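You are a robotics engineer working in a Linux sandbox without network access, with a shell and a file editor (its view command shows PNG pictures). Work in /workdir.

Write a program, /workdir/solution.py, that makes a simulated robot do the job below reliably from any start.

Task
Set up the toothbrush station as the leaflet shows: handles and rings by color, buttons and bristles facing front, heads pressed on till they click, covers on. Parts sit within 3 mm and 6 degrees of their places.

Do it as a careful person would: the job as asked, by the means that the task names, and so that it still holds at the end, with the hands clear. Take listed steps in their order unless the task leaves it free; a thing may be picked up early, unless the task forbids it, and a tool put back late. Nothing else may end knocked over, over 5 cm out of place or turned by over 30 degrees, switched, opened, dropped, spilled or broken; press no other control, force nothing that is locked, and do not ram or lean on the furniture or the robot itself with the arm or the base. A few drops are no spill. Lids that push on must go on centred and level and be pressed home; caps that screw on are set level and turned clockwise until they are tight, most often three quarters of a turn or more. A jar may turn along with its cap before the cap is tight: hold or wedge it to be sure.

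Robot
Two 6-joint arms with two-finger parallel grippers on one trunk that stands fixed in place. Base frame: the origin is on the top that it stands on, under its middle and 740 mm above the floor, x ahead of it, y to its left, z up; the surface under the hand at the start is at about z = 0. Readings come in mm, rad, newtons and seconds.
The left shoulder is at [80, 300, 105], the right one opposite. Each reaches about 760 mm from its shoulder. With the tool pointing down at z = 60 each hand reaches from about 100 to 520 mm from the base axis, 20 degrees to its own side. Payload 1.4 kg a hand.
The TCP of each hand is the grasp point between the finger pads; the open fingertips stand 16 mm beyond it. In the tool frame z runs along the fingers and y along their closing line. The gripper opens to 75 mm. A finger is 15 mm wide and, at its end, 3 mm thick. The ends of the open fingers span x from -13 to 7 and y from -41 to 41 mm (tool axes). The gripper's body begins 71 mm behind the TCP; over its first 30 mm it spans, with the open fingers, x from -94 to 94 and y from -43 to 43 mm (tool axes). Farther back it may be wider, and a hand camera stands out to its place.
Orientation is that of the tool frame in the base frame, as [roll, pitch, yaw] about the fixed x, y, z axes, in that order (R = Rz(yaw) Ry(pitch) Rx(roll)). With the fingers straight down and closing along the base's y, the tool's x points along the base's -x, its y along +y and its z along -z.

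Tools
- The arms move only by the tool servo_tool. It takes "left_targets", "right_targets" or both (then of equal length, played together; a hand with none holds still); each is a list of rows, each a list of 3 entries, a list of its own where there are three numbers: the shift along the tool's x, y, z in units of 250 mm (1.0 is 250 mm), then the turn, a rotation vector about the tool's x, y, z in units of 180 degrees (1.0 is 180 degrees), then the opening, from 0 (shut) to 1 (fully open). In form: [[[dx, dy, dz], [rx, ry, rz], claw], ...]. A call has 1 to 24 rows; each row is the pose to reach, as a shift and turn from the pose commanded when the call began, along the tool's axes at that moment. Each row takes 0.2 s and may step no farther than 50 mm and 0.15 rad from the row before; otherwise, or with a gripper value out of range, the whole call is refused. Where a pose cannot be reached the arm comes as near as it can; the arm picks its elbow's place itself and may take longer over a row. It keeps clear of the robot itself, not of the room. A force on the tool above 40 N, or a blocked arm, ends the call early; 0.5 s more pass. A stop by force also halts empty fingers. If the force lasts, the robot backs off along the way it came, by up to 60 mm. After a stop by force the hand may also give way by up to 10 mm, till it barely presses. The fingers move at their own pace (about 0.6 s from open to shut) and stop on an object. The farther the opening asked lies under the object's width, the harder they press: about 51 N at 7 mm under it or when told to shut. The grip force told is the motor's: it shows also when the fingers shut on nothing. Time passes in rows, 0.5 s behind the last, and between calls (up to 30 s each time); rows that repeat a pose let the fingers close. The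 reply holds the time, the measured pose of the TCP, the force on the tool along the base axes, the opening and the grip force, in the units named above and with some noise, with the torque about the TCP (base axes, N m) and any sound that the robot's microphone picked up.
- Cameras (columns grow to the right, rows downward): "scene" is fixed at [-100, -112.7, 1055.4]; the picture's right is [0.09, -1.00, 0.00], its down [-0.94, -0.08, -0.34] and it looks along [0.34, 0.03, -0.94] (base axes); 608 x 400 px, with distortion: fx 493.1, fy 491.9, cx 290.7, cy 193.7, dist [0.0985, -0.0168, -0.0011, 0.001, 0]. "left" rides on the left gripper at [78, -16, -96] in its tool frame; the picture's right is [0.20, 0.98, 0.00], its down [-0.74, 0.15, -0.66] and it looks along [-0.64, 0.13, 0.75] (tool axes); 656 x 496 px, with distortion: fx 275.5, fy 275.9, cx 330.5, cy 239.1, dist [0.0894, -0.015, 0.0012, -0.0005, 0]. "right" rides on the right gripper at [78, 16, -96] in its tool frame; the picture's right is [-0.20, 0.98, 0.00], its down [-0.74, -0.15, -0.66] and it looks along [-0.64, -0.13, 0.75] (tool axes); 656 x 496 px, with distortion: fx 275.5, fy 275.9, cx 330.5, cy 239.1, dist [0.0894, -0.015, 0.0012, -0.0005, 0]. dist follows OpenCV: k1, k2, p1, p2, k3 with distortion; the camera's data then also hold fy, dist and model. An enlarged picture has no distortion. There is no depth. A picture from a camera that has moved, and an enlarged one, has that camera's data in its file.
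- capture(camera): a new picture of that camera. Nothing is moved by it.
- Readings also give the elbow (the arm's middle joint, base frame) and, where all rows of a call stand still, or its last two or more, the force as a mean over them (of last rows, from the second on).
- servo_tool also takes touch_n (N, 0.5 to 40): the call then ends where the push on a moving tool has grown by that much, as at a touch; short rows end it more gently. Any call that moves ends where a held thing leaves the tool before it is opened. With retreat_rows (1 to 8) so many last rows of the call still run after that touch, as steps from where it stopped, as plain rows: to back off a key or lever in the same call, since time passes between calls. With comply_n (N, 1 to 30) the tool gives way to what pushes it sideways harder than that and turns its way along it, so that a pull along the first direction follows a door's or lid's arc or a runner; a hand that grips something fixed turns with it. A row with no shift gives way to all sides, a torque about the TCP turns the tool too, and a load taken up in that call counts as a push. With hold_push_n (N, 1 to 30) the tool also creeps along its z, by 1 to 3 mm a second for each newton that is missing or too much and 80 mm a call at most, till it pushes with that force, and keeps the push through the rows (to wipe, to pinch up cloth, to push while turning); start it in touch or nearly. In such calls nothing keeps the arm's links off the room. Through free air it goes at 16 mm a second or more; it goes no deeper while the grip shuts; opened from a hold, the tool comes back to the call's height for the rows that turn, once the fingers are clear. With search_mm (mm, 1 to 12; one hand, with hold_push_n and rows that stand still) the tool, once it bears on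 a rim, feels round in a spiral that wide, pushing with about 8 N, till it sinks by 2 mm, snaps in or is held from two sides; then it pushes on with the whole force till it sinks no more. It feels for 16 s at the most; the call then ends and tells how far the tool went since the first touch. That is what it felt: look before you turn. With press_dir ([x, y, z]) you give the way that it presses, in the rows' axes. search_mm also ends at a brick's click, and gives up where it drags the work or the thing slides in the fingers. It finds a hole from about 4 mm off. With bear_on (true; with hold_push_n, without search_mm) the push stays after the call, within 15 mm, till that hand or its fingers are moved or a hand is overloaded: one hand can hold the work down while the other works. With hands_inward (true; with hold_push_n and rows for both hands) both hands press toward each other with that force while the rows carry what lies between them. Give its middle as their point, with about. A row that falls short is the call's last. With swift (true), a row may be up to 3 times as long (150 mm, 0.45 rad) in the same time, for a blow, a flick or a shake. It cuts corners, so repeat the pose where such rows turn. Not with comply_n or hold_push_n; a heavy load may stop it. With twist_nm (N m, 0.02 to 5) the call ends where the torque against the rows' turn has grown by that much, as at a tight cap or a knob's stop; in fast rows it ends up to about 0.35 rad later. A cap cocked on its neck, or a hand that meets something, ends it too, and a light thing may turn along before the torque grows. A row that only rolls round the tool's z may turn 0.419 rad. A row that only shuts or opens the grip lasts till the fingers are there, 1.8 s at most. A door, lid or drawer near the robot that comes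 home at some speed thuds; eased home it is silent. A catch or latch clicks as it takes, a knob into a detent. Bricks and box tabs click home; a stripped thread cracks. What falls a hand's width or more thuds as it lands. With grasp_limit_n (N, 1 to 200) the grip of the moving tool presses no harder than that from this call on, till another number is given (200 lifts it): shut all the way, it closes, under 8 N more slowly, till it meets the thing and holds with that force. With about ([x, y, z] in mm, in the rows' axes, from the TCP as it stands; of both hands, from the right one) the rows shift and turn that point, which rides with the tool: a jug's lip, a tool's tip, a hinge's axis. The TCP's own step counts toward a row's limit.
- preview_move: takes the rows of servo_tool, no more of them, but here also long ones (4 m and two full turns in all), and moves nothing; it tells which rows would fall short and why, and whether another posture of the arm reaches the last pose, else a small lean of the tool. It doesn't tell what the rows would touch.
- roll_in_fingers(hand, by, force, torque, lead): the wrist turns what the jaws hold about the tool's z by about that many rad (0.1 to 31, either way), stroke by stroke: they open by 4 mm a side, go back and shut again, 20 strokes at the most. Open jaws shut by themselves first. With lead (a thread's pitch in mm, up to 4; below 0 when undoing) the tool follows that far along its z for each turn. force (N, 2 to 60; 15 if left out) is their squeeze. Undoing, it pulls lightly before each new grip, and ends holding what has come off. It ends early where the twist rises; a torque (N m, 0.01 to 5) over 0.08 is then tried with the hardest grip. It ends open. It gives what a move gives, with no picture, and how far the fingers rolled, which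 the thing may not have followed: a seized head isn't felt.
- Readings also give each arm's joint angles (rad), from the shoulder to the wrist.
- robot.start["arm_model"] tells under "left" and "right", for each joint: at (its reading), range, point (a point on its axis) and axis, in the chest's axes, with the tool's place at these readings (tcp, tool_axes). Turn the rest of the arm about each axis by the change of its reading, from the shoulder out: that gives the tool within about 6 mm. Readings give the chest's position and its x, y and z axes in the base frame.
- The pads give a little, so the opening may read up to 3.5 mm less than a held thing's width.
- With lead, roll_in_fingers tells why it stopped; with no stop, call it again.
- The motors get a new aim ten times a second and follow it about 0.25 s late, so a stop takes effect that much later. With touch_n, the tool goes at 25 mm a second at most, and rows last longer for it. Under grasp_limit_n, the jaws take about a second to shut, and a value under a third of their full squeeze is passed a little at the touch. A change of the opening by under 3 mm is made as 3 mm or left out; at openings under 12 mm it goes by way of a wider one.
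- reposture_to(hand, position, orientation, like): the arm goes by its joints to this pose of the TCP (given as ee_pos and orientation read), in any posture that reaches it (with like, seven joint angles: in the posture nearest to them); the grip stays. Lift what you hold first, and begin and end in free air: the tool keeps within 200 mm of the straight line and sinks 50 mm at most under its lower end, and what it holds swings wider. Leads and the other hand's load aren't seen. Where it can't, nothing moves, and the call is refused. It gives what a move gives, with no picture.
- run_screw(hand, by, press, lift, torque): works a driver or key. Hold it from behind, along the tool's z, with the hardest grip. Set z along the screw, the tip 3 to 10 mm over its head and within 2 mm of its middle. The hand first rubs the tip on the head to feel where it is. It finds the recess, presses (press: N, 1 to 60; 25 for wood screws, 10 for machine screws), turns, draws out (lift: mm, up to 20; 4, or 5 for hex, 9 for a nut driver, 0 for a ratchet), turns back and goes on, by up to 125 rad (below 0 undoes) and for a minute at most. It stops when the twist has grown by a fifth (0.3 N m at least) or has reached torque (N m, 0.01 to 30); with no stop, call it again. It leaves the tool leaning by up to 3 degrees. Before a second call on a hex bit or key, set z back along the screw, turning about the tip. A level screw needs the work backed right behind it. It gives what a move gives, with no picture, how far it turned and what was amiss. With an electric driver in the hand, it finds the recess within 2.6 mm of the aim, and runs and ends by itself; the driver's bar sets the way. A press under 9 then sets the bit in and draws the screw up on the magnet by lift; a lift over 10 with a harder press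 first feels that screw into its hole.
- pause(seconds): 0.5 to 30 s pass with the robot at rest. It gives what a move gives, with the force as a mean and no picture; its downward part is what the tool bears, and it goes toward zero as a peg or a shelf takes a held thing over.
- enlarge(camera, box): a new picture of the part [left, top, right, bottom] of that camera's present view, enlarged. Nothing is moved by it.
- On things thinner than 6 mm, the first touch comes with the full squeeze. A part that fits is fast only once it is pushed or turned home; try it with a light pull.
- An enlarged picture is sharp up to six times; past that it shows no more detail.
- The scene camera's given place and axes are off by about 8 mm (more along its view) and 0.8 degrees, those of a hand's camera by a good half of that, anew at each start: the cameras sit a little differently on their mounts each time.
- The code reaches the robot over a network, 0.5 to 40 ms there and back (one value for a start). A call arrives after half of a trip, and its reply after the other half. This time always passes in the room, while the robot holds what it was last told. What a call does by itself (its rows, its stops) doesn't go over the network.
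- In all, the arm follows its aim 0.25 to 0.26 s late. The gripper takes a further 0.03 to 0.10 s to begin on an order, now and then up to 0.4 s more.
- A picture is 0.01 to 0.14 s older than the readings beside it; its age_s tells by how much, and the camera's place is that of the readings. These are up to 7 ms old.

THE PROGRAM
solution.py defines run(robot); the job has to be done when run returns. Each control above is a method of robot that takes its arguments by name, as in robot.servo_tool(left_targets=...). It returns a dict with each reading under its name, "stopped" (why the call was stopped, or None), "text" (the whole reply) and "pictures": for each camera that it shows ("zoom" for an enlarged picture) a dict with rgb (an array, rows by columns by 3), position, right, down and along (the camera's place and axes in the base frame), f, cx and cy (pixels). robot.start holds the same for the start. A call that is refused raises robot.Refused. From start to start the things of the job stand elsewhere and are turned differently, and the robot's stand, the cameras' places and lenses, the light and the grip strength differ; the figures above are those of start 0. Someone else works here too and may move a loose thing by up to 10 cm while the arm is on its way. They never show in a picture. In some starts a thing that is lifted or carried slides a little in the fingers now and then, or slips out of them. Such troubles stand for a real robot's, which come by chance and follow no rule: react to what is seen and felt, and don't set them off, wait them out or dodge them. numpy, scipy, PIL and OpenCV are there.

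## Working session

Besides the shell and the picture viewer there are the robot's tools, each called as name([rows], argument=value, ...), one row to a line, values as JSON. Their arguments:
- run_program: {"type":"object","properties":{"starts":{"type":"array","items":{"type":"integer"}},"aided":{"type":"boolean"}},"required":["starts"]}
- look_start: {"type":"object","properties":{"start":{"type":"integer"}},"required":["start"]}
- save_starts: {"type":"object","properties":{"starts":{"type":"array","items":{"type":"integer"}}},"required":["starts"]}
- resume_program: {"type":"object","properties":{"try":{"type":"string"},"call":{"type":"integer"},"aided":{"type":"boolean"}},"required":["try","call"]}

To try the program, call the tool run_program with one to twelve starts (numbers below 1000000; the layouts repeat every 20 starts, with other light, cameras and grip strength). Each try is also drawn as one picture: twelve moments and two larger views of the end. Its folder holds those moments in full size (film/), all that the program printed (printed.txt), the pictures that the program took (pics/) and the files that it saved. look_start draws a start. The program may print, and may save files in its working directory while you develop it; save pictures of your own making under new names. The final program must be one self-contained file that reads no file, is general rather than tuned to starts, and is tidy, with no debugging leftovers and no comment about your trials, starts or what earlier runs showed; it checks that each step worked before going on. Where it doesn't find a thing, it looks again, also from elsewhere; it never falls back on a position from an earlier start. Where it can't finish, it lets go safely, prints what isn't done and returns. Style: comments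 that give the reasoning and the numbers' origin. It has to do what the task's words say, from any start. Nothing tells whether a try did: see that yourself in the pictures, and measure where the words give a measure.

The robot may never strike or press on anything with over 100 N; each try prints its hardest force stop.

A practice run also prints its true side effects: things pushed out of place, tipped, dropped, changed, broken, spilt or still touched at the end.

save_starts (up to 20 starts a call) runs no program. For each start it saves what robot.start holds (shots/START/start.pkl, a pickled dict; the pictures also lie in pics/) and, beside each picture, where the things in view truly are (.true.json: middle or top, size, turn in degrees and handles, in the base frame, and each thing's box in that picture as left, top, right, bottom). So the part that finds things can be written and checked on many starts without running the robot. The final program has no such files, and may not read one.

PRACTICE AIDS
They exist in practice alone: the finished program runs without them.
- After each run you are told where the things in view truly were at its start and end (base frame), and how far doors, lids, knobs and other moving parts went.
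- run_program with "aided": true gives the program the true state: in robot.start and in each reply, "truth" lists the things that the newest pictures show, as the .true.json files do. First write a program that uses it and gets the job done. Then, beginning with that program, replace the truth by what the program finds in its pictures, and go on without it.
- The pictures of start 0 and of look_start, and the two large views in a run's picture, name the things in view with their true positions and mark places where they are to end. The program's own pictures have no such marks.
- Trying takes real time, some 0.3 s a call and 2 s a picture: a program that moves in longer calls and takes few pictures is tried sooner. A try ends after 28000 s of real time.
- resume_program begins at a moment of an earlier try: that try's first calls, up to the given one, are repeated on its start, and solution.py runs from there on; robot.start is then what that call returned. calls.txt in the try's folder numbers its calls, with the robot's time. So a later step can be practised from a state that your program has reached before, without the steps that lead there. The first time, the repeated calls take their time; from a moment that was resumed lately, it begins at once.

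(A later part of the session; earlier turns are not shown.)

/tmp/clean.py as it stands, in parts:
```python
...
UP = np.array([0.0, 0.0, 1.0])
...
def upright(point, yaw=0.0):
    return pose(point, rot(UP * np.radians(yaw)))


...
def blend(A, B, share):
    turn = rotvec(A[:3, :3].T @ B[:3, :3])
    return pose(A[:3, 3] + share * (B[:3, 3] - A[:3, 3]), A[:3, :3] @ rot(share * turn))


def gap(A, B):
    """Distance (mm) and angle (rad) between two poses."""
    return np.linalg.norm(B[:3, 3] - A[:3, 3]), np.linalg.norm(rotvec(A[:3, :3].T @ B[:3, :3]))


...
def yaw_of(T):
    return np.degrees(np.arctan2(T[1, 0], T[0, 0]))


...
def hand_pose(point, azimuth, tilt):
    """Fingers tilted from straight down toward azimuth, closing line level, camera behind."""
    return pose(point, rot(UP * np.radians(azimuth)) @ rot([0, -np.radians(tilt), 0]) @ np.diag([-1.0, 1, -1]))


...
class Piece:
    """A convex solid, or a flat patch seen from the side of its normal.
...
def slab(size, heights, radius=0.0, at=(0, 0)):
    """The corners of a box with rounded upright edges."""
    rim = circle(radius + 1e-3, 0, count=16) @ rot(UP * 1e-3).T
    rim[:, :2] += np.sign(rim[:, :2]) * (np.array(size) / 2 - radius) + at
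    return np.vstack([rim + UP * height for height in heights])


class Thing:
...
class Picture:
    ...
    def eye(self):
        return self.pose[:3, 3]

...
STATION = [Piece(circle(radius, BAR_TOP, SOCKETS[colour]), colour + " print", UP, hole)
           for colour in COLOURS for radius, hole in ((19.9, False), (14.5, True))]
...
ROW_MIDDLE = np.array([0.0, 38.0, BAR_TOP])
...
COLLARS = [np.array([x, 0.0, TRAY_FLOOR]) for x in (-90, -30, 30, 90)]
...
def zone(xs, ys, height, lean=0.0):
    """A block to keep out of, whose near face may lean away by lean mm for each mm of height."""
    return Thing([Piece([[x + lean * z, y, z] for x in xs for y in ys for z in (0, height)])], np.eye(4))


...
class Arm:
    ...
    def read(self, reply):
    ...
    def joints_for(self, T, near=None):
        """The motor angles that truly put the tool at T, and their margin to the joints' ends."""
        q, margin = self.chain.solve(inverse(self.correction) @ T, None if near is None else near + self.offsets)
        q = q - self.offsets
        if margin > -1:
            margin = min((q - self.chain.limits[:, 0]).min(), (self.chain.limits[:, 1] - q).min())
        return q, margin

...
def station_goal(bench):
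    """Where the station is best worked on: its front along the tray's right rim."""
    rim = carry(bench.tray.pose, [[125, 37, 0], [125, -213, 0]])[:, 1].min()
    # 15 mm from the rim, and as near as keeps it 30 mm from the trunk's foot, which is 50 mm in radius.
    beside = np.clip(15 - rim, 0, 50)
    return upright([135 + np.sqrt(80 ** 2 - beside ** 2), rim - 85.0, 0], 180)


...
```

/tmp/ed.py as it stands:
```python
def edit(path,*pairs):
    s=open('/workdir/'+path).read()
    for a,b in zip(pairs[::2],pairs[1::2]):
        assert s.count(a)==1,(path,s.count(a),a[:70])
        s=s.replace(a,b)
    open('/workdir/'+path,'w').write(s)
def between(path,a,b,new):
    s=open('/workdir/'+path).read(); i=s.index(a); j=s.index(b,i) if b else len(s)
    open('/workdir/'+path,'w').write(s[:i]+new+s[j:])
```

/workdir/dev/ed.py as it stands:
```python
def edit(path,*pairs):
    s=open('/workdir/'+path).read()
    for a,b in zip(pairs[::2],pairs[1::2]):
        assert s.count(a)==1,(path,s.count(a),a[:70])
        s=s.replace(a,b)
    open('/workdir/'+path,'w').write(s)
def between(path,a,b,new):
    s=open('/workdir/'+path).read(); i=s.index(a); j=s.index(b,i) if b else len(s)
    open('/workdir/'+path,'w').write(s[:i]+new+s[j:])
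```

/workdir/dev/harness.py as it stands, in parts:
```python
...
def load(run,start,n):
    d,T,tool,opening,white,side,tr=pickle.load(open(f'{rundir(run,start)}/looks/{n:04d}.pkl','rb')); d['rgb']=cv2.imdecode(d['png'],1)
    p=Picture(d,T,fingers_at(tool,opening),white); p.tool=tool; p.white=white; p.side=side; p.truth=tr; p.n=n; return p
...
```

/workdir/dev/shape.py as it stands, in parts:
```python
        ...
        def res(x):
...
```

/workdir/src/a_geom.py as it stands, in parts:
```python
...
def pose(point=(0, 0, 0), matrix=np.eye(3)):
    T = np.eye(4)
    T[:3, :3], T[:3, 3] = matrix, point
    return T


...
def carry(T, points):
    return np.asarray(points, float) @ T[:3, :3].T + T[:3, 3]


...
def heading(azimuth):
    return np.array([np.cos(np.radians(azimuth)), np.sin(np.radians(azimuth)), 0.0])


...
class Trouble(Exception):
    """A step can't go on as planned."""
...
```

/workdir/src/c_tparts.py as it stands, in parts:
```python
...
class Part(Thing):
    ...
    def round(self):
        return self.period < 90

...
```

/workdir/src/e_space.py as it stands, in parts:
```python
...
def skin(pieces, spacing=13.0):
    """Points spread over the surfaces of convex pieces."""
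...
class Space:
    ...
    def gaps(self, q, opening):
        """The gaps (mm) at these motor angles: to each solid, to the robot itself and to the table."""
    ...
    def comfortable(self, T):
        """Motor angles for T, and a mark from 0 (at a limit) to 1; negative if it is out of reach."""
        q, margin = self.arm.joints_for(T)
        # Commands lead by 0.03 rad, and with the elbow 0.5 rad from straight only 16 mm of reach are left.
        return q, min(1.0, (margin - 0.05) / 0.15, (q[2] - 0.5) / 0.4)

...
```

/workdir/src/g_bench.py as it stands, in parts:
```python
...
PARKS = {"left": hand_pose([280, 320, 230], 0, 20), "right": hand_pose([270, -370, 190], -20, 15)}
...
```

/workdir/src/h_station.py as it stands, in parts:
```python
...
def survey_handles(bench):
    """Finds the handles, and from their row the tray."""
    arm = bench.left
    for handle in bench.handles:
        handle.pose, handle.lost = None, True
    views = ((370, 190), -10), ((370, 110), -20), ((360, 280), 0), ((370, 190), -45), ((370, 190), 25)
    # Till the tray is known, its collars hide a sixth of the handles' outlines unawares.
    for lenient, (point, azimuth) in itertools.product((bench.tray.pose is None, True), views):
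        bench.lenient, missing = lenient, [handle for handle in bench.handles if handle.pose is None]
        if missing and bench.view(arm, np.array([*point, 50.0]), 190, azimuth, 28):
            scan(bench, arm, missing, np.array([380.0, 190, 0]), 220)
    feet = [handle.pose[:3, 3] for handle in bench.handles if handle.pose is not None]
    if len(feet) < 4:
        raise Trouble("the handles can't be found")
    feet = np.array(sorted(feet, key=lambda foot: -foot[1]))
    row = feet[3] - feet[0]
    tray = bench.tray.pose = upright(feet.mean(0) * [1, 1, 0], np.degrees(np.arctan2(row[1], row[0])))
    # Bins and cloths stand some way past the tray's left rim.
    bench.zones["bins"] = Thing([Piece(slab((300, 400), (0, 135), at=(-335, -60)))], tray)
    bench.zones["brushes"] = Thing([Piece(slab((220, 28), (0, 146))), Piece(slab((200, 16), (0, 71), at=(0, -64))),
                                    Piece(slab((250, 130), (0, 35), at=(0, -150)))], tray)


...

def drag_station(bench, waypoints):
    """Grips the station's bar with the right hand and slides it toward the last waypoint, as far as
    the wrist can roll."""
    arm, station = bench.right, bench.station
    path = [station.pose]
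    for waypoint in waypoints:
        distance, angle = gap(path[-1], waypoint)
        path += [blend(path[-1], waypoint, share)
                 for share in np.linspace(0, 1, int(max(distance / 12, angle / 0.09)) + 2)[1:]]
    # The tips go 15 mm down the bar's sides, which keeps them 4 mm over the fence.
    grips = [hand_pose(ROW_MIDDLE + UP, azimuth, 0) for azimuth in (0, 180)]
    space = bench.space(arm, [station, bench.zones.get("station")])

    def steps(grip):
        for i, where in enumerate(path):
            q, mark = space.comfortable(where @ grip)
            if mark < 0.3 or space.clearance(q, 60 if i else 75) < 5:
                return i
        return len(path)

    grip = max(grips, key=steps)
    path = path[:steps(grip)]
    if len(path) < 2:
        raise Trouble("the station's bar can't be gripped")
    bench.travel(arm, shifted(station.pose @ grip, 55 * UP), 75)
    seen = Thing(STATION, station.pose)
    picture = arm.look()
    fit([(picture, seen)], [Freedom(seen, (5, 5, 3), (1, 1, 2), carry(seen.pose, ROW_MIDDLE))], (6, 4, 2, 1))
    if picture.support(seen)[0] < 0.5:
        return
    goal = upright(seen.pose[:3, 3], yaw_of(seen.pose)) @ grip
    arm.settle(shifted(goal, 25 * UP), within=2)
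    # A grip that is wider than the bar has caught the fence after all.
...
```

```bash
cd /workdir && cat > v/g142.py <<'E'
exec(open('/workdir/dev/env.py').read())
def log(*a): pass
class Up(pickle.Unpickler):
    def persistent_load(s,p): return globals()[p[1]]
n,bench=Up(open('runs/042_start122/setup.ckpt','rb')).load()
arm=bench.right; st=bench.station
for p in bench.sundries+bench.rings+bench.covers+bench.heads: p.pose=None
bench.zones["sundries"]=zone((190, 370), (-660, -290), 92)
bench.zones["station"]=zone((120, 440), (-350, 400), 72)
tray=bench.tray.pose
bench.zones["brushes"] = Thing([Piece(slab((220, 28), (0, 146))), Piece(slab((200, 16), (0, 71), at=(0, -64))),Piece(slab((250, 130), (0, 35), at=(0, -150)))], tray)
L=bench.left; L.correction=np.eye(4); L.q=L.joints_for(PARKS['left'])[0]; arm.correction=np.eye(4)
goal=station_goal(bench); hub=np.array([240.0, goal[1, 3] - 77.0, 0]); print(goal[:3,3],hub,arm.chain.base)
def show(now):
    st.pose=now; path=[now]
    for w in [upright(hub,yaw_of(now)),upright(hub,180),goal]:
        d,a=gap(path[-1],w); path+=[blend(path[-1],w,s) for s in np.linspace(0,1,int(max(d/12,a/0.09))+2)[1:]]
    space=bench.space(arm,[st,bench.zones.get('station')])
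    for az in (0,180):
        g=hand_pose(ROW_MIDDLE+UP,az,0); print('az',az)
        for i,w in enumerate(path):
            q,m=space.comfortable(w@g); G=space.gaps(q,60 if i else 75)
            print('  ',i,w[:2,3],round(yaw_of(w)),round(m,2),round(G.min(),1),int(G.argmin())-len(G),G[-3:],q)
show(upright([244,-192,0],-165))
show(upright([297,-216,0],-91.7))
E
python3 v/g142.py | cut -c1-150
```

```text
[ 203.32 -111.62    0.  ] [ 240.   -188.62    0.  ] [  60.  -300.2    0. ]
az 0
   0 [ 244. -192.] -165 -6.85 -7.7 -20 [ 42.13 106.99  32.99] [ 0.38 -0.37  2.48  1.02  1.6  -3.04]
   1 [ 240.   -188.62] -165 -6.65 -3.6 -20 [ 39.7  106.99  32.99] [ 0.41 -0.39  2.48  1.02  1.6  -3.01]
   2 [ 240.   -188.62] -170 -5.89 2.8 -20 [ 37.06 106.98  32.98] [ 0.44 -0.4   2.49  1.03  1.6  -2.89]
   3 [ 240.   -188.62] -175 -5.11 4.8 -20 [ 34.85 106.98  32.98] [ 0.47 -0.41  2.49  1.03  1.6  -2.78]
   4 [ 240.   -188.62] 180 -4.32 7.7 -20 [ 33.11 106.98  32.98] [ 0.5  -0.41  2.5   1.03  1.6  -2.66]
   5 [ 235.42 -179.  ] 180 -3.86 15.0 -20 [ 33.77 106.98  32.98] [ 0.57 -0.41  2.5   1.03  1.6  -2.59]
   6 [ 230.83 -169.37] 180 -3.41 24.6 -20 [ 35.13 106.98  32.98] [ 0.63 -0.4   2.49  1.03  1.6  -2.52]
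   7 [ 226.25 -159.75] 180 -2.97 25.0 -53 [ 37.17 106.98  32.98] [ 0.7  -0.39  2.48  1.02  1.6  -2.46]
   8 [ 221.66 -150.12] 180 -2.55 25.0 -53 [ 39.86 106.99  32.99] [ 0.76 -0.38  2.48  1.02  1.6  -2.39]
   9 [ 217.08 -140.5 ] 180 -2.14 25.0 -53 [ 43.17 106.99  32.99] [ 0.82 -0.36  2.47  1.01  1.6  -2.33]
   10 [ 212.49 -130.87] 180 -1.75 25.0 -53 [ 47.08 106.99  32.99] [ 0.88 -0.34  2.45  1.    1.6  -2.27]
   11 [ 207.91 -121.25] 180 -1.38 25.0 -53 [ 51.52 106.99  32.99] [ 0.94 -0.32  2.44  0.99  1.6  -2.22]
   12 [ 203.32 -111.62] 180 -1.04 25.0 -53 [ 56.48 107.    33.  ] [ 0.99 -0.29  2.43  0.99  1.6  -2.16]
az 180
   0 [ 244. -192.] -165 1.0 3.0 -20 [ 51.45 107.    33.  ] [ 0.34 -0.01  2.19  0.94  1.6   0.06]
   1 [ 240.   -188.62] -165 1.0 9.1 -20 [ 50.06 107.    33.  ] [ 0.36 -0.02  2.2   0.94  1.6   0.08]
   2 [ 240.   -188.62] -170 1.0 7.9 -20 [ 51.52 107.    33.  ] [ 0.34 -0.03  2.21  0.94  1.6   0.16]
   3 [ 240.   -188.62] -175 1.0 7.5 -20 [ 53.85 107.    33.  ] [ 0.33 -0.05  2.23  0.94  1.6   0.23]
   4 [ 240.   -188.62] 180 1.0 7.7 -20 [ 55.52 107.    33.  ] [ 0.32 -0.06  2.24  0.94  1.6   0.31]
   5 [ 235.42 -179.  ] 180 1.0 15.0 -20 [ 58.46 107.    33.  ] [ 0.36 -0.07  2.25  0.94  1.6   0.35]
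   6 [ 230.83 -169.37] 180 1.0 24.6 -20 [ 62.29 107.    33.  ] [ 0.41 -0.07  2.25  0.94  1.6   0.4 ]
   7 [ 226.25 -159.75] 180 1.0 25.0 -53 [ 66.94 107.    33.  ] [ 0.46 -0.07  2.25  0.94  1.6   0.44]
   8 [ 221.66 -150.12] 180 1.0 25.0 -53 [ 72.32 107.    33.  ] [ 0.5  -0.07  2.25  0.94  1.6   0.49]
   9 [ 217.08 -140.5 ] 180 1.0 25.0 -53 [ 76.79 107.    33.  ] [ 0.55 -0.07  2.25  0.94  1.6   0.53]
   10 [ 212.49 -130.87] 180 1.0 25.0 -53 [ 79.83 107.    33.  ] [ 0.59 -0.06  2.24  0.94  1.6   0.58]
   11 [ 207.91 -121.25] 180 1.0 25.0 -53 [ 83.79 107.    33.  ] [ 0.64 -0.06  2.24  0.94  1.6   0.62]
   12 [ 203.32 -111.62] 180 1.0 25.0 -53 [ 88.57 107.    33.  ] [ 0.68 -0.05  2.23  0.94  1.6   0.67]
az 0
   0 [ 297. -216.] -92 1.0 0.3 -20 [149.26 107.    33.  ] [0.14 0.09 2.09 0.94 1.6  1.73]
   1 [ 287.5  -211.44] -92 1.0 3.0 -20 [140.74 107.    33.  ] [0.17 0.06 2.12 0.94 1.6  1.75]
   2 [ 278.   -206.87] -92 1.0 4.0 -20 [132.36 107.    33.  ] [0.19 0.03 2.16 0.94 1.6  1.78]
   3 [ 268.5  -202.31] -92 1.0 4.8 -20 [124.16 107.    33.  ] [ 0.21 -0.01  2.19  0.94  1.6   1.8 ]
   4 [ 259.   -197.75] -92 1.0 8.6 -20 [116.12 107.    33.  ] [ 0.24 -0.04  2.22  0.94  1.6   1.83]
   5 [ 249.5  -193.18] -92 1.0 11.0 -20 [108.28 107.    33.  ] [ 0.27 -0.07  2.25  0.94  1.6   1.86]
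   6 [ 240.   -188.62] -92 0.81 11.0 -20 [100.65 107.    33.  ] [ 0.3  -0.1   2.28  0.94  1.6   1.89]
   7 [ 240.   -188.62] -97 0.29 10.3 -20 [ 96.55 107.    33.  ] [ 0.29 -0.12  2.29  0.94  1.6   1.97]
   8 [ 240.   -188.62] -102 -0.24 4.8 -20 [ 92.31 107.    33.  ] [ 0.29 -0.14  2.31  0.95  1.6   2.05]
   9 [ 240.   -188.62] -106 -0.78 4.8 -20 [ 87.98 107.    33.  ] [ 0.28 -0.16  2.32  0.95  1.6   2.13]
   10 [ 240.   -188.62] -111 -1.33 3.7 -20 [ 83.56 107.    33.  ] [ 0.28 -0.18  2.34  0.95  1.6   2.21]
   11 [ 240.   -188.62] -116 -1.9 -0.9 -20 [ 79.1 107.   33. ] [ 0.28 -0.2   2.36  0.96  1.6   2.29]
   12 [ 240.   -188.62] -121 -2.48 -4.8 -20 [ 74.62 107.    33.  ] [ 0.28 -0.22  2.37  0.96  1.6   2.38]
   13 [ 240.   -188.62] -126 -3.08 -5.0 -20 [ 70.15 107.    33.  ] [ 0.28 -0.24  2.39  0.97  1.6   2.47]
   14 [ 240.   -188.62] -131 -3.69 -5.0 -20 [ 65.74 107.    33.  ] [ 0.29 -0.26  2.4   0.98  1.6   2.56]
   15 [ 240.   -188.62] -136 -4.32 -6.5 -20 [ 61.41 107.    33.  ] [ 0.3  -0.28  2.42  0.98  1.6   2.66]
   16 [ 240.   -188.62] -141 -4.97 -7.5 -20 [ 57.2 107.   33. ] [ 0.31 -0.3   2.43  0.99  1.6   2.76]
   17 [ 240.   -188.62] -146 -5.64 -7.7 -20 [ 53.17 107.    33.  ] [ 0.33 -0.32  2.44  1.    1.6   2.86]
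   18 [ 240.   -188.62] -151 -6.32 -7.2 -20 [ 49.34 106.99  32.99] [ 0.34 -0.34  2.46  1.    1.6   2.96]
   19 [ 240.   -188.62] -155 -7.1 -5.8 -20 [ 45.76 106.99  32.99] [ 0.36 -0.36  2.47  1.01  1.6   3.06]
   20 [ 240.   -188.62] -160 -7.28 -5.0 -20 [ 42.48 106.99  32.99] [ 0.38 -0.37  2.47  1.01  1.6  -3.11]
   21 [ 240.   -188.62] -165 -6.61 -3.4 -20 [ 39.54 106.99  32.99] [ 0.41 -0.39  2.48  1.02  1.6  -3.  ]
   22 [ 240.   -188.62] -170 -5.86 2.9 -20 [ 36.97 106.98  32.98] [ 0.44 -0.4   2.49  1.03  1.6  -2.89]
   23 [ 240.   -188.62] -175 -5.09 4.8 -20 [ 34.81 106.98  32.98] [ 0.47 -0.41  2.49  1.03  1.6  -2.77]
   24 [ 240.   -188.62] 180 -4.32 7.7 -20 [ 33.11 106.98  32.98] [ 0.5  -0.41  2.5   1.03  1.6  -2.66]
   25 [ 235.42 -179.  ] 180 -3.86 15.0 -20 [ 33.77 106.98  32.98] [ 0.57 -0.41  2.5   1.03  1.6  -2.59]
   26 [ 230.83 -169.37] 180 -3.41 24.6 -20 [ 35.13 106.98  32.98] [ 0.63 -0.4   2.49  1.03  1.6  -2.52]
   27 [ 226.25 -159.75] 180 -2.97 25.0 -53 [ 37.17 106.98  32.98] [ 0.7  -0.39  2.48  1.02  1.6  -2.46]
   28 [ 221.66 -150.12] 180 -2.55 25.0 -53 [ 39.86 106.99  32.99] [ 0.76 -0.38  2.48  1.02  1.6  -2.39]
   29 [ 217.08 -140.5 ] 180 -2.14 25.0 -53 [ 43.17 106.99  32.99] [ 0.82 -0.36  2.47  1.01  1.6  -2.33]
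   30 [ 212.49 -130.87] 180 -1.75 25.0 -53 [ 47.08 106.99  32.99] [ 0.88 -0.34  2.45  1.    1.6  -2.27]
   31 [ 207.91 -121.25] 180 -1.38 25.0 -53 [ 51.52 106.99  32.99] [ 0.94 -0.32  2.44  0.99  1.6  -2.22]
   32 [ 203.32 -111.62] 180 -1.04 25.0 -53 [ 56.48 107.    33.  ] [ 0.99 -0.29  2.43  0.99  1.6  -2.16]
az 180
   0 [ 297. -216.] -92 1.0 25.0 -53 [171.95 107.    33.  ] [ 0.43  0.19  1.97  0.95  1.6  -1.12]
   1 [ 287.5  -211.44] -92 1.0 25.0 -53 [163.93 107.    33.  ] [ 0.46  0.17  2.    0.95  1.6  -1.09]
   2 [ 278.   -206.87] -92 1.0 25.0 -53 [155.77 107.    33.  ] [ 0.49  0.14  2.03  0.95  1.6  -1.07]
   3 [ 268.5  -202.31] -92 1.0 25.0 -53 [147.49 107.    33.  ] [ 0.52  0.12  2.05  0.94  1.6  -1.04]
   4 [ 259.   -197.75] -92 1.0 25.0 -53 [139.15 107.    33.  ] [ 0.55  0.1   2.08  0.94  1.6  -1.  ]
   5 [ 249.5  -193.18] -92 1.0 25.0 -53 [130.79 107.    33.  ] [ 0.58  0.08  2.1   0.94  1.6  -0.97]
   6 [ 240.   -188.62] -92 1.0 25.0 -53 [122.44 107.    33.  ] [ 0.62  0.06  2.12  0.94  1.6  -0.94]
   7 [ 240.   -188.62] -97 1.0 25.0 -53 [114.66 107.    33.  ] [ 0.6   0.06  2.12  0.94  1.6  -0.87]
   8 [ 240.   -188.62] -102 1.0 25.0 -53 [107.07 107.    33.  ] [ 0.58  0.06  2.12  0.94  1.6  -0.8 ]
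   9 [ 240.   -188.62] -106 1.0 25.0 -53 [ 99.75 107.    33.  ] [ 0.56  0.07  2.12  0.94  1.6  -0.74]
   10 [ 240.   -188.62] -111 1.0 25.0 -53 [ 92.82 107.    33.  ] [ 0.54  0.06  2.12  0.94  1.6  -0.67]
   11 [ 240.   -188.62] -116 1.0 25.0 -53 [ 86.39 107.    33.  ] [ 0.52  0.06  2.12  0.94  1.6  -0.6 ]
   12 [ 240.   -188.62] -121 1.0 25.0 -53 [ 80.59 107.    33.  ] [ 0.51  0.06  2.12  0.94  1.6  -0.53]
   13 [ 240.   -188.62] -126 1.0 25.0 -53 [ 75.57 107.    33.  ] [ 0.49  0.06  2.12  0.94  1.6  -0.47]
   14 [ 240.   -188.62] -131 1.0 25.0 -53 [ 70.72 107.    33.  ] [ 0.47  0.05  2.13  0.94  1.6  -0.4 ]
   15 [ 240.   -188.62] -136 1.0 25.0 -53 [ 64.97 107.    33.  ] [ 0.45  0.04  2.14  0.94  1.6  -0.33]
   16 [ 240.   -188.62] -141 1.0 22.6 -20 [ 59.97 107.    33.  ] [ 0.43  0.04  2.15  0.94  1.6  -0.26]
   17 [ 240.   -188.62] -146 1.0 18.2 -20 [ 55.86 107.    33.  ] [ 0.42  0.03  2.15  0.94  1.6  -0.19]
   18 [ 240.   -188.62] -151 1.0 14.3 -20 [ 52.73 107.    33.  ] [ 0.4   0.02  2.16  0.94  1.6  -0.12]
   19 [ 240.   -188.62] -155 1.0 11.1 -20 [ 50.69 107.    33.  ] [ 0.39  0.01  2.18  0.94  1.6  -0.05]
   20 [ 240.   -188.62] -160 1.0 10.8 -20 [ 49.81 107.    33.  ] [ 0.37 -0.01  2.19  0.94  1.6   0.02]
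   21 [ 240.   -188.62] -165 1.0 9.0 -20 [ 50.11 107.    33.  ] [ 0.36 -0.02  2.2   0.94  1.6   0.09]
   22 [ 240.   -188.62] -170 1.0 7.9 -20 [ 51.6 107.   33. ] [ 0.34 -0.03  2.21  0.94  1.6   0.16]
   23 [ 240.   -188.62] -175 1.0 7.5 -20 [ 53.87 107.    33.  ] [ 0.33 -0.05  2.23  0.94  1.6   0.23]
   24 [ 240.   -188.62] 180 1.0 7.7 -20 [ 55.52 107.    33.  ] [ 0.32 -0.06  2.24  0.94  1.6   0.31]
   25 [ 235.42 -179.  ] 180 1.0 15.0 -20 [ 58.46 107.    33.  ] [ 0.36 -0.07  2.25  0.94  1.6   0.35]
   26 [ 230.83 -169.37] 180 1.0 24.6 -20 [ 62.29 107.    33.  ] [ 0.41 -0.07  2.25  0.94  1.6   0.4 ]
   27 [ 226.25 -159.75] 180 1.0 25.0 -53 [ 66.94 107.    33.  ] [ 0.46 -0.07  2.25  0.94  1.6   0.44]
   28 [ 221.66 -150.12] 180 1.0 25.0 -53 [ 72.32 107.    33.  ] [ 0.5  -0.07  2.25  0.94  1.6   0.49]
   29 [ 217.08 -140.5 ] 180 1.0 25.0 -53 [ 76.79 107.    33.  ] [ 0.55 -0.07  2.25  0.94  1.6   0.53]
   30 [ 212.49 -130.87] 180 1.0 25.0 -53 [ 79.83 107.    33.  ] [ 0.59 -0.06  2.24  0.94  1.6   0.58]
   31 [ 207.91 -121.25] 180 1.0 25.0 -53 [ 83.79 107.    33.  ] [ 0.64 -0.06  2.24  0.94  1.6   0.62]
   32 [ 203.32 -111.62] 180 1.0 25.0 -53 [ 88.57 107.    33.  ] [ 0.68 -0.05  2.23  0.94  1.6   0.67]
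```

```bash
cd /workdir && cat >> v/g142.py <<'E'
space=bench.space(arm,[st,bench.zones.get('station')])
back,piece=space.solids[-20+3]
print('LIMITING',[k for k,z in bench.zones.items() if piece in z.pieces])
E
python3 v/g142.py | tail -1
cat > dev/ends.py <<'E'
# usage: ends.py < lines "start sx sy syaw | ins x y z yaw | tum x y z | paste x y z yaw | floss x y z | 4 x (hx hy hz hyaw rx ry rz) | covers (x y z yaw)"
import sys,numpy as np
def wrap(a,p=360): return (a+p/2)%p-p/2
for line in sys.stdin:
    if not line.strip(): continue
    f=[[float(v) for v in part.split()] for part in line.split('|')]
    n,sx,sy,sw=f[0]; c,s=np.cos(np.radians(sw)),np.sin(np.radians(sw))
    loc=lambda p:np.array([c*(p[0]-sx)+s*(p[1]-sy),-s*(p[0]-sx)+c*(p[1]-sy)])
    d=[np.linalg.norm(loc(f[k])-t) for k,t in ((1,(0,-29.6)),(2,(-55,-29.6)),(3,(6,-29.6)),(4,(60,-29.6)))]
    z=[f[k][2]-t for k,t in ((1,20),(2,52),(3,59),(4,33))]
    H=np.reshape(f[5],(4,7)); C=np.reshape(f[6],(-1,4))
    h=[np.linalg.norm(loc(r)-((i-1.5)*64,38)) for i,r in enumerate(H)]; r=[np.linalg.norm(r[:2]-r[4:6]) for r in H]
    cv=[min(np.linalg.norm(loc(r)-((i-1.5)*64,35)) for i in range(4)) for r in C]
    z+=list(H[:,2]-82)+list(H[:,6]-129)+list(C[:,2]-188)
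    y=[wrap(f[1][3]-sw),wrap(f[3][3]-sw,180),*wrap(H[:,3]-sw),*wrap(C[:,3]-sw,180)]
    print(int(n),'sundries',np.round(d,1),'handles %.1f rings %.1f covers %.1f'%(max(h),max(r),max(cv)),'z',np.abs(z).max(),'yaw',np.abs(y).max())
E
python3 dev/ends.py <<'E'
140 208 -15 -179|207 15 20 -179|262 16 52|200 16 59 180|148 14 33|304 -52 82 -179 305 -52 129 240 -52 82 180 240 -52 129 176 -53 82 180 176 -54 129 113 -54 82 -179 113 -55 129|114 -50 188 0 177 -51 188 -179 304 -49 188 -180
141 207 -18 180|208 12 20 180|262 12 52|202 13 59 178|147 13 33|303 -56 82 179 303 -55 129 239 -56 82 179 239 -55 129 175 -56 82 179 175 -55 129 112 -56 82 -180 111 -55 129|111 -52 188 1 176 -52 188 180 304 -53 188 178
143 205 -20 -178|205 10 20 -178|261 12 52|198 10 59 1|144 8 33|302 -55 82 -178 303 -55 129 238 -57 82 -179 238 -57 129 174 -59 82 -178 174 -59 129 110 -60 82 -178 111 -61 129|110 -57 188 -179 237 -53 188 0 301 -51 188 -178
144 220 -17 -179|219 13 20 -179|274 13 52|212 13 59 179|159 13 33|316 -54 82 -179 316 -54 129 252 -55 82 -180 252 -55 129 188 -56 82 -179 188 -55 129 124 -56 82 180 124 -56 129|124 -52 188 179 188 -53 188 -179 315 -50 188 -179
145 221 35 178|222 65 20 178|276 64 52|215 66 59 176|161 68 33|316 -7 82 176 316 -6 129 252 -4 82 178 252 -4 129 187 -2 82 175 187 -1 129 123 1 82 178 123 1 129|123 5 188 177 187 1 188 178 252 -1 188 177
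146 217 31 179|216 60 20 179|272 60 52|211 61 59 177|157 62 33|312 -9 82 179 312 -8 129 248 -8 82 177 248 -8 129 183 -6 82 -180 183 -6 129 120 -5 82 179 120 -6 129|248 -4 188 179 120 -2 188 179 183 -3 188 180
147 220 -17 177|221 13 20 177|277 10 52|214 13 59 175|161 17 33|314 -60 82 178 314 -61 129 250 -57 82 177 250 -57 129 186 -54 82 175 187 -54 129 123 -51 82 176 123 -51 129|124 -48 188 -4 187 -50 188 176 313 -56 188 -3
148 211 -15 177|213 15 20 177|268 11 52|206 16 59 174|153 19 33|305 -58 82 176 305 -58 129 241 -54 82 176 241 -55 129 177 -50 82 177 177 -51 129 113 -47 82 176 113 -47 129|114 -44 188 176 178 -46 188 178 307 -53 188 176
149 207 -14 -178|207 16 20 -178|261 19 52|201 16 59 -179|147 15 33|305 -48 82 -178 305 -47 129 240 -50 82 -178 241 -50 129 177 -52 82 -178 176 -53 129 114 -55 82 -176 113 -55 129|113 -51 188 -179 178 -48 188 -179 239 -46 188 2
150 209 -17 -176|207 12 20 -176|263 16 52|201 13 59 4|148 9 33|308 -48 82 -177 308 -48 129 244 -53 82 -176 244 -54 129 180 -57 82 -177 179 -58 129 117 -62 82 -177 116 -62 129|116 -59 188 -178 179 -54 188 -176 309 -45 188 -177
151 212 -20 -177|211 10 20 -177|267 13 52|205 9 59 3|151 7 33|310 -53 82 -178 310 -53 129 246 -56 82 -177 246 -56 129 182 -59 82 -178 182 -59 129 118 -63 82 -177 118 -63 129|117 -59 188 -178 183 -55 188 -178 309 -49 188 -178
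E
python3 - <<'E'
import cv2,numpy as np
ims=[]
for s in (140,141,143,144,145,146,147,148,149,150,151):
    im=cv2.imread(f'/workdir/runs/044_start{s}/film.png')
    import glob
    fs=sorted(glob.glob(f'/workdir/runs/044_start{s}/pics/*_zoom.png'),key=lambda f:int(f.split('/')[-1].split('_')[0]))
    print(s,len(fs),sorted(glob.glob(f'/workdir/runs/044_start{s}/film/*'))[-3:]) if s==140 else None
E
ls runs/044_start140/film; ls runs/044_start140/pics | sort -n | tail -30 | tr '\n' ' '
```

```text
LIMITING ['sundries']
140 sundries [0.6 0.7 2.1 0.7] handles 0.9 rings 1.0 covers 2.2 z 0.0 yaw 1.0
141 sundries [1.1 0.4 1.7 1.4] handles 1.0 rings 1.4 covers 1.4 z 0.0 yaw 2.0
143 sundries [1.1 2.1 0.6 0.5] handles 1.4 rings 1.4 covers 1.5 z 0.0 yaw 2.0
144 sundries [0.6 0.7 1.6 1.5] handles 1.0 rings 1.0 covers 1.8 z 0.0 yaw 2.0
145 sundries [0.4 1.7 1.6 1.7] handles 1.0 rings 1.0 covers 1.8 z 0.0 yaw 3.0
146 sundries [1.6 0.6 0.6 0.6] handles 1.4 rings 1.0 covers 1.5 z 0.0 yaw 2.0
147 sundries [0.7 0.6 1.6 1.4] handles 1.4 rings 1.0 covers 2.0 z 0.0 yaw 2.0
148 sundries [0.6 0.9 1.3 1.4] handles 1.3 rings 1.0 covers 2.8 z 0.0 yaw 3.0
149 sundries [1.1 1.5 1.2 1.8] handles 1.6 rings 1.4 covers 2.7 z 0.0 yaw 2.0
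150 sundries [0.5 1.3 0.9 1.1] handles 1.2 rings 1.4 covers 1.8 z 0.0 yaw 2.0
151 sundries [0.7 1.7 0.6 0.7] handles 0.6 rings 0.0 covers 2.0 z 0.0 yaw 1.0
140 408 ['/workdir/runs/044_start140/film/09_984s.png', '/workdir/runs/044_start140/film/10_1214s.png', '/workdir/runs/044_start140/film/11_1409s.png']
00_0s.png
01_41s.png
02_90s.png
03_133s.png
04_219s.png
05_321s.png
06_495s.png
07_680s.png
08_839s.png
09_984s.png
10_1214s.png
11_1409s.png
1230_zoom.json 1230_zoom.png 1231_zoom.json 1231_zoom.png 1236_left.json 1236_left.png 1237_zoom.json 1237_zoom.png 1238_zoom.json 1238_zoom.png 1239_zoom.json 1239_zoom.png 1240_zoom.json 1240_zoom.png 1242_left.json 1242_left.png 1243_zoom.json 1243_zoom.png 1244_zoom.json 1244_zoom.png 1245_zoom.json 1245_zoom.png 1246_zoom.json 1246_zoom.png 1247_zoom.json 1247_zoom.png 1248_zoom.json 1248_zoom.png 1249_zoom.json 1249_zoom.png 
```

```bash
cd /workdir && cat > dev/sheet.py <<'E'
import cv2,numpy as np,glob,sys
run=sys.argv[1]; ims=[]
for d in sorted(glob.glob(f'/workdir/runs/{run}_start*')):
    fs=sorted(glob.glob(d+'/pics/*_left.png'),key=lambda f:int(f.split('/')[-1].split('_')[0]))
    if len(fs)<20: continue
    im=cv2.imread(fs[-2])[::-1,::-1]; im=im[120:496,110:546].copy()
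    cv2.putText(im,d.split('start')[-1],(5,25),0,.8,(0,255,255),2); ims.append(im)
while len(ims)%4: ims.append(np.zeros_like(ims[0]))
cv2.imwrite('/workdir/v/a.png',np.vstack([np.hstack(ims[i:i+4]) for i in range(0,len(ims),4)]))
E
python3 dev/sheet.py 044 && echo ok
```

```text
ok
```

View /workdir/v/a.png

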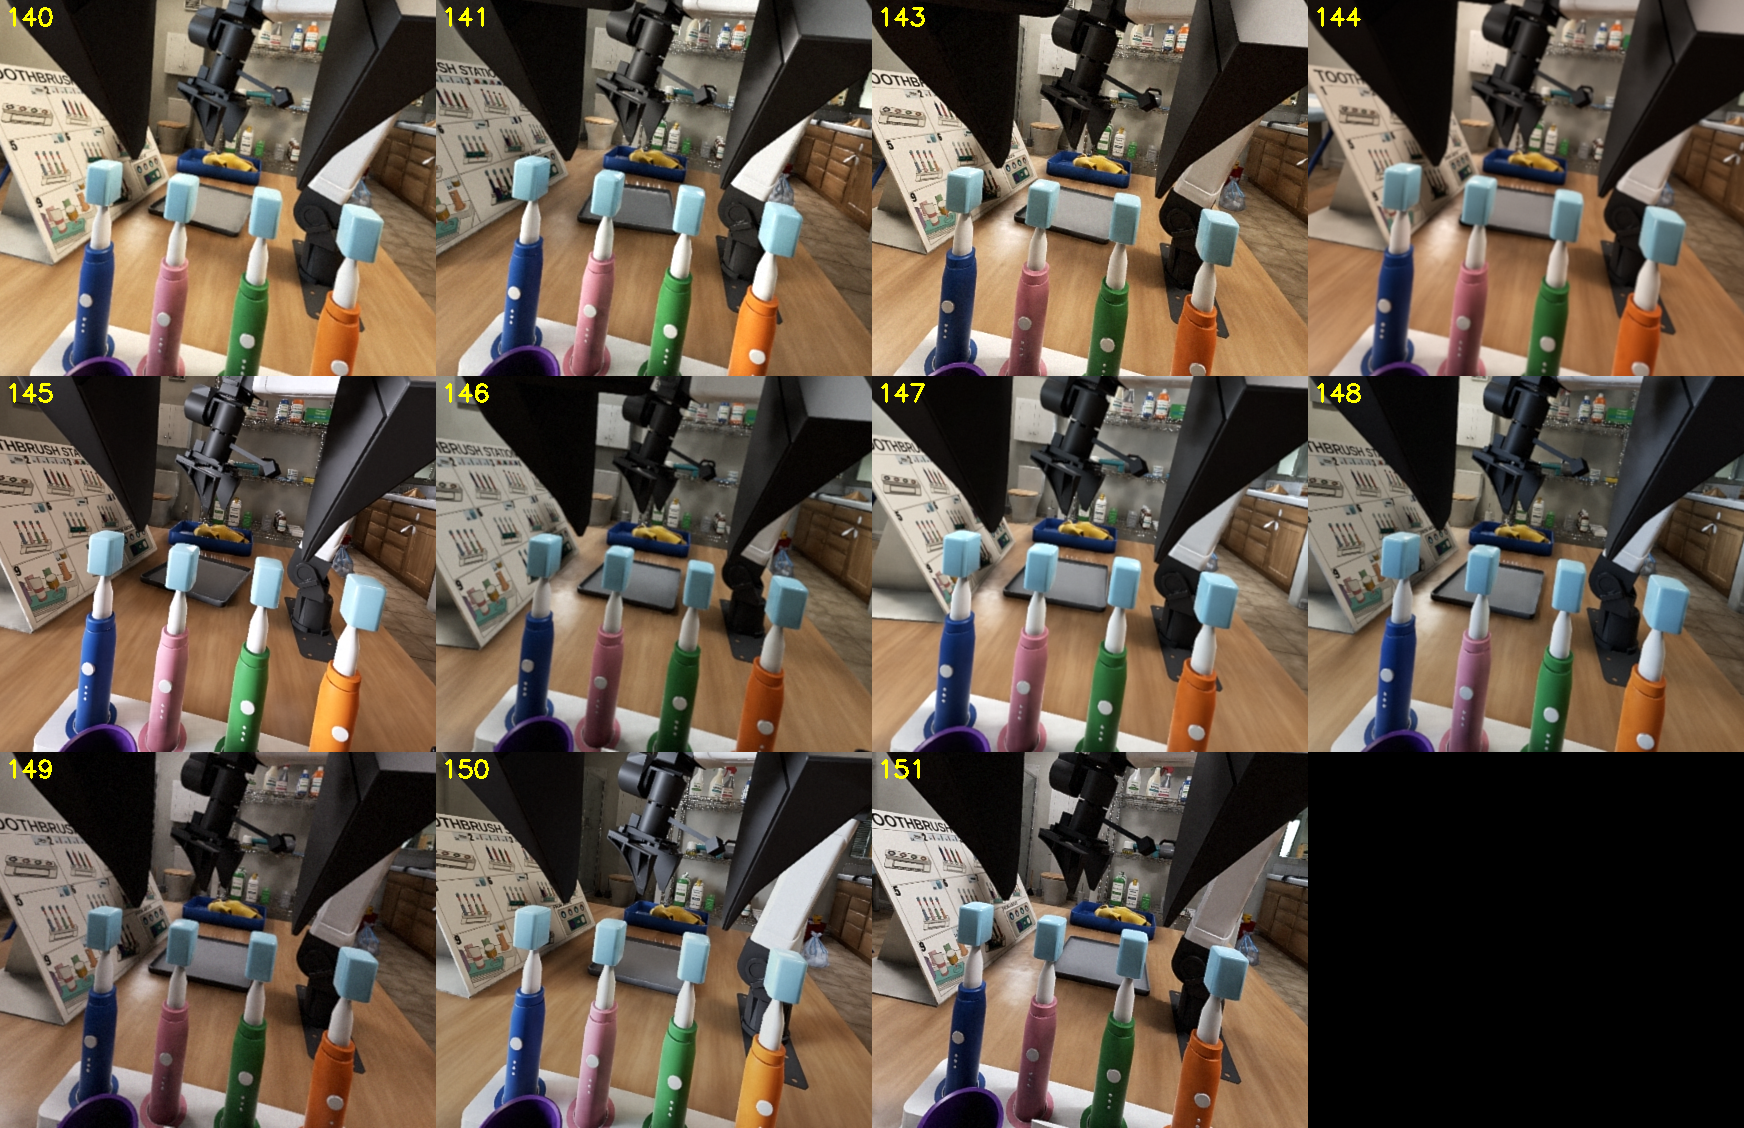

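```bash
cd /workdir && ls shots/13 shots/13/pics && python3 - <<'E'
import json,glob,numpy as np
for s in range(20):
    T={}
    for f in glob.glob(f'/workdir/shots/{s}/**/*.true.json',recursive=True):
        d=json.load(open(f)); d=d if isinstance(d,list) else d.get('things',d)
        for t in d: T.setdefault(t['name'],t)
    h=np.mean([t['centre'] for n,t in T.items() if 'handle' in n],axis=0)
    st=T['toothbrush station']
    su=[t['centre'][:2] for n,t in T.items() if any(k in n for k in('insert','tumbler','paste','floss'))]
    ins=T['drip insert']
    print(s,'row',h[:2].round(),'station',np.round(st['centre'][:2]),round(st['yaw']),'rel',round(st['centre'][1]-h[1]),'sund',[tuple(np.round(np.array(c)-h[:2]).astype(int).tolist()) for c in su])
E
grep -n "SUNDRIES_GROUND\|\"sundries\"" src/*.py
```

```text
shots/13:
pics
start.pkl

shots/13/pics:
000_left.json
000_left.png
000_left.true.json
000_right.json
000_right.png
000_right.true.json
000_scene.json
000_scene.png
000_scene.true.json
0 row [403. 190.] station [306. -97.] -84 rel -287 sund [(-167, -625), (-85, -708), (-58, -575), (-71, -640)]
1 row [403. 190.] station [275. -80.] -16 rel -270 sund [(-168, -649), (-83, -719), (-83, -566), (-94, -627)]
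2 row [400.  95.] station [ 303. -217.] -91 rel -312 sund [(-164, -650), (-60, -703), (-78, -568), (-68, -633)]
3 row [403. 190.] station [292. -64.] 164 rel -254 sund [(-171, -642), (-80, -716), (-68, -581), (-74, -647)]
4 row [403. 190.] station [ 282. -116.] -120 rel -306 sund [(-172, -649), (-71, -708), (-81, -572), (-76, -638)]
5 row [403. 240.] station [306. -85.] 103 rel -325 sund [(-164, -652), (-109, -731), (-52, -610), (-69, -674)]
6 row [403. 240.] station [277. -86.] -78 rel -326 sund [(-167, -639), (-73, -709), (-67, -573), (-70, -639)]
7 row [403. 190.] station [267. -64.] -175 rel -254 sund [(-170, -631), (-73, -697), (-72, -561), (-73, -627)]
8 row [403. 190.] station [ 293. -147.] -76 rel -337 sund [(-164, -613), (-71, -685), (-63, -549), (-67, -615)]
9 row [403. 190.] station [ 246. -135.] -83 rel -325 sund [(-171, -617), (-73, -682), (-74, -546), (-173, -753)]
10 row [401. 199.] station [ 275. -107.] 153 rel -306 sund [(-156, -635), (-67, -701), (-70, -565), (-69, -631)]
11 row [353. 190.] station [ 213. -154.] -90 rel -344 sund [(-164, -644), (-88, -721), (-72, -568), (-68, -634)]
12 row [403. 190.] station [ 274. -131.] -101 rel -321 sund [(-163, -620), (-66, -686), (-66, -550), (-68, -755)]
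13 row [353. 290.] station [198. -27.] -76 rel -317 sund [(-170, -653), (-66, -707), (-75, -637)]
14 row [403. 190.] station [312. -68.] 9 rel -258 sund [(-164, -620), (-66, -684), (-69, -548), (-67, -614)]
15 row [403. 190.] station [ 259. -123.] -71 rel -313 sund [(-168, -675), (-69, -707), (-97, -578), (-77, -640)]
16 row [403. 190.] station [ 284. -131.] -104 rel -321 sund [(-163, -620), (-66, -686), (-66, -550), (-66, -616)]
17 row [353. 190.] station [ 247. -115.] -83 rel -305 sund [(-163, -620), (-119, -759), (-66, -550), (-66, -616)]
18 row [403. 199.] station [ 307. -129.] -107 rel -328 sund [(-170, -633), (-76, -704), (-69, -568), (-73, -634)]
19 row [403. 190.] station [ 276. -127.] -69 rel -317 sund [(-170, -623), (-65, -675), (-83, -540), (-74, -606)]
src/g_bench.py:7:SUNDRIES_GROUND = np.array([285.0, -470.0, 0.0])  # the right half of the table, within the right arm's reach
src/g_bench.py:32:            "sundries": zone((190, 370), (-660, -290), 92),
src/g_bench.py:71:        return SUNDRIES_GROUND if part in self.sundries else carry(self.tray.pose, [0, -100, 0])
src/h_station.py:160:    survey(bench, right, bench.sundries, "sundries",
src/h_station.py:161:           [(SUNDRIES_GROUND + [*shift, 30], 165, turn) for shift, turn in
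```

```bash
cd /workdir && cat > v/ed1.py <<'E'
exec(open('/workdir/dev/ed.py').read())
edit('src/h_station.py',
'''    # Bins and cloths stand some way past the tray's left rim.
''','''    # The sundries begin half a metre to its right. Their zone was drawn for a tray straight before the left shoulder.
    if "sundries" in bench.zones:
        bench.zones["sundries"].pose = pose(tray[:3, 3] - [400, 190, 0])
    # Bins and cloths stand some way past the tray's left rim.
''',
'''def drag_station(bench, waypoints):
    """Grips the station's bar with the right hand and slides it toward the last waypoint, as far as
    the wrist can roll."""
    arm, station = bench.right, bench.station
    path = [station.pose]
''','''def plan_drag(bench, waypoints):
    """A grip on the station's bar, and as much of the way through the waypoints as the right arm can go with it."""
    path = [bench.station.pose]
''',
'''    grips = [hand_pose(ROW_MIDDLE + UP, azimuth, 0) for azimuth in (0, 180)]
    space = bench.space(arm, [station, bench.zones.get("station")])
''','''    grips = [hand_pose(ROW_MIDDLE + [along, 0, 1], azimuth, 0) for along in (0, -64, 64) for azimuth in (0, 180)]
    space = bench.space(bench.right, [bench.station, bench.zones.get("station")])
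''',
'''    grip = max(grips, key=steps)
    path = path[:steps(grip)]
    if len(path) < 2:
        raise Trouble("the station's bar can't be gripped")
''','''    # Held off its middle, the station twists the soft wrist: such a grip has to get five times as far.
    grip = max(grips, key=lambda grip: (steps(grip) - 1) / (5 if grip[0, 3] else 1))
    if steps(grip) < 2:
        raise Trouble("the station's bar can't be gripped")
    return grip, path[:steps(grip)]


def drag_station(bench, waypoints):
    """Grips the station's bar with the right hand and slides it toward the last waypoint."""
    arm, station = bench.right, bench.station
    grip, path = plan_drag(bench, waypoints)
''')
E
python3 v/ed1.py && grep -n "def hand_pose" -A8 src/a_geom.py && cat > dev/drags.py <<'E'
exec(open('/workdir/dev/env.py').read())
import json,collections
def log(*a): pass
class Up(pickle.Unpickler):
    def persistent_load(s,p): return globals()[p[1]]
n,bench=Up(open('/workdir/runs/042_start122/setup.ckpt','rb')).load()
arm,st,L=bench.right,bench.station,bench.left
for p in bench.sundries+bench.rings+bench.covers+bench.heads: p.pose=None
L.correction=np.eye(4); L.q=L.joints_for(PARKS['left'])[0]; arm.correction=np.eye(4); arm.q=arm.joints_for(PARKS['right'])[0]; arm.opening=75
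rng=np.random.default_rng(int(sys.argv[1])); move=float(sys.argv[2]); N=int(sys.argv[3]); out=collections.Counter()
for s in range(20):
    T={}
    for f in glob.glob(f'/workdir/shots/{s}/pics/*.true.json'):
        d=json.load(open(f)); d=d if isinstance(d,list) else d.get('things',d)
        for t in d: T.setdefault(t['name'],t)
    H=[t for nm,t in T.items() if 'handle' in nm]; row=np.mean([t['centre'] for t in H],axis=0)*[1,1,0]; S=T['toothbrush station']; res=[]
    for k in range(N):
        tray=bench.tray.pose=upright(row+rng.normal(size=3)*[7,5,0],H[0]['yaw']+rng.normal())
        for h,c in zip(bench.handles,COLLARS): h.pose=tray@pose(c)
        bench.zones["sundries"]=zone((190, 370), (-660, -290), 92); bench.zones["sundries"].pose=pose(tray[:3,3]-[400,190,0])
        bench.zones["station"]=zone((120, 440), (-350, 400), 72)
        bench.zones["bins"] = Thing([Piece(slab((300, 400), (0, 135), at=(-335, -60)))], tray)
        bench.zones["brushes"] = Thing([Piece(slab((220, 28), (0, 146))), Piece(slab((200, 16), (0, 71), at=(0, -64))),Piece(slab((250, 130), (0, 35), at=(0, -150)))], tray)
        for _ in range(200):
            st.pose=upright(np.array(S['centre'])*[1,1,0]+rng.normal(size=3)*[5,4,0]+move*np.sqrt(rng.random())*heading(rng.random()*360),S['yaw']+rng.normal()*(1+move/10))
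            P=carry(st.pose,skin(STATION[-5:-4],15))
            if not move or (P[:,1].max()<row[1]-128 and P[:,1].min()>row[1]-495 and not ((P[:,0]>425)&(P[:,1]<row[1]-310)).any() and np.linalg.norm(P[:,:2]-[60,-300],axis=1).min()>75): break
        first=st.pose; goal=station_goal(bench); hub=np.array([240.0, goal[1, 3] - 77.0, 0]); r=''
        for attempt in range(8):
            now=st.pose; d,a=gap(now,goal)
            if d<6+2*attempt and a<np.radians(3+attempt/2): break
            try: grip,path=plan_drag(bench,([upright(hub, yaw_of(now)), upright(hub, 180)] if a > np.radians(12) else [])+[goal])
            except Trouble: r+='X'; print('   fail',s,first[:2,3],round(yaw_of(first)),'at',now[:2,3],round(yaw_of(now))); break
            r+='o' if grip[0,3] else 'c'; st.pose=path[-1]@upright(rng.normal(size=3)*[2,2,0],rng.normal()*1.2)
        else: r+='!'
        res.append(r); out['X' if 'X' in r or '!' in r else 'o' if 'o' in r else 'c']+=1
    print(s,*res,flush=True)
print(out)
E
(timeout 560 python3 dev/drags.py 1 0 6 > v/d0.txt 2>&1 &) ; timeout 560 python3 dev/drags.py 2 100 6 > v/d1.txt 2>&1; sleep 5; cat v/d0.txt v/d1.txt
```

```text
95:def hand_pose(point, azimuth, tilt):
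96-    """Fingers tilted from straight down toward azimuth, closing line level, camera behind."""
97-    return pose(point, rot(UP * np.radians(azimuth)) @ rot([0, -np.radians(tilt), 0]) @ np.diag([-1.0, 1, -1]))
98-
99-
100-def attitude_of(T):
101-    """The azimuth and tilt of a hand_pose."""
102-    azimuth = np.degrees(np.arctan2(-T[0, 1], T[1, 1]))
103-    return azimuth, np.degrees(np.arctan2(T[:3, 2] @ heading(azimuth), -T[2, 2]))
0 c c c c c c
1 c c c c c c
2 c c c c c c
3 c c c c c c
4 c c c c c c
5 cc cc cc cc cc cc
6 c c c c c c
7 c c c c c c
8 c c c c c c
9 c c c c c c
10 c c c c c c
11 c c c c c c
12 c c c c c c
13 c c c c c c
14 cc cc cc cc cc cc
15 c c c c c c
16 c c c c c c
17 c c c c c c
18 c c c c c c
19 c c c c c c
Counter({'c': 120})
0 c c c c c c
1 c cc cc cc cc cc
2 c c c c c c
3 c c c c c c
4 c c c c c c
5 cc cc cc cc c cc
6 c c c c c c
7 c c c c c c
8 c c c o c c
9 c c c c c c
10 c c cc c c c
11 c c c c c c
12 c c c c c c
13 c c c c c c
14 cc cc cc cc cc cc
15 c c c c c c
16 c c c c c c
17 c c c c c c
18 c c c c c c
19 c c c c c c
Counter({'c': 119, 'o': 1})
```

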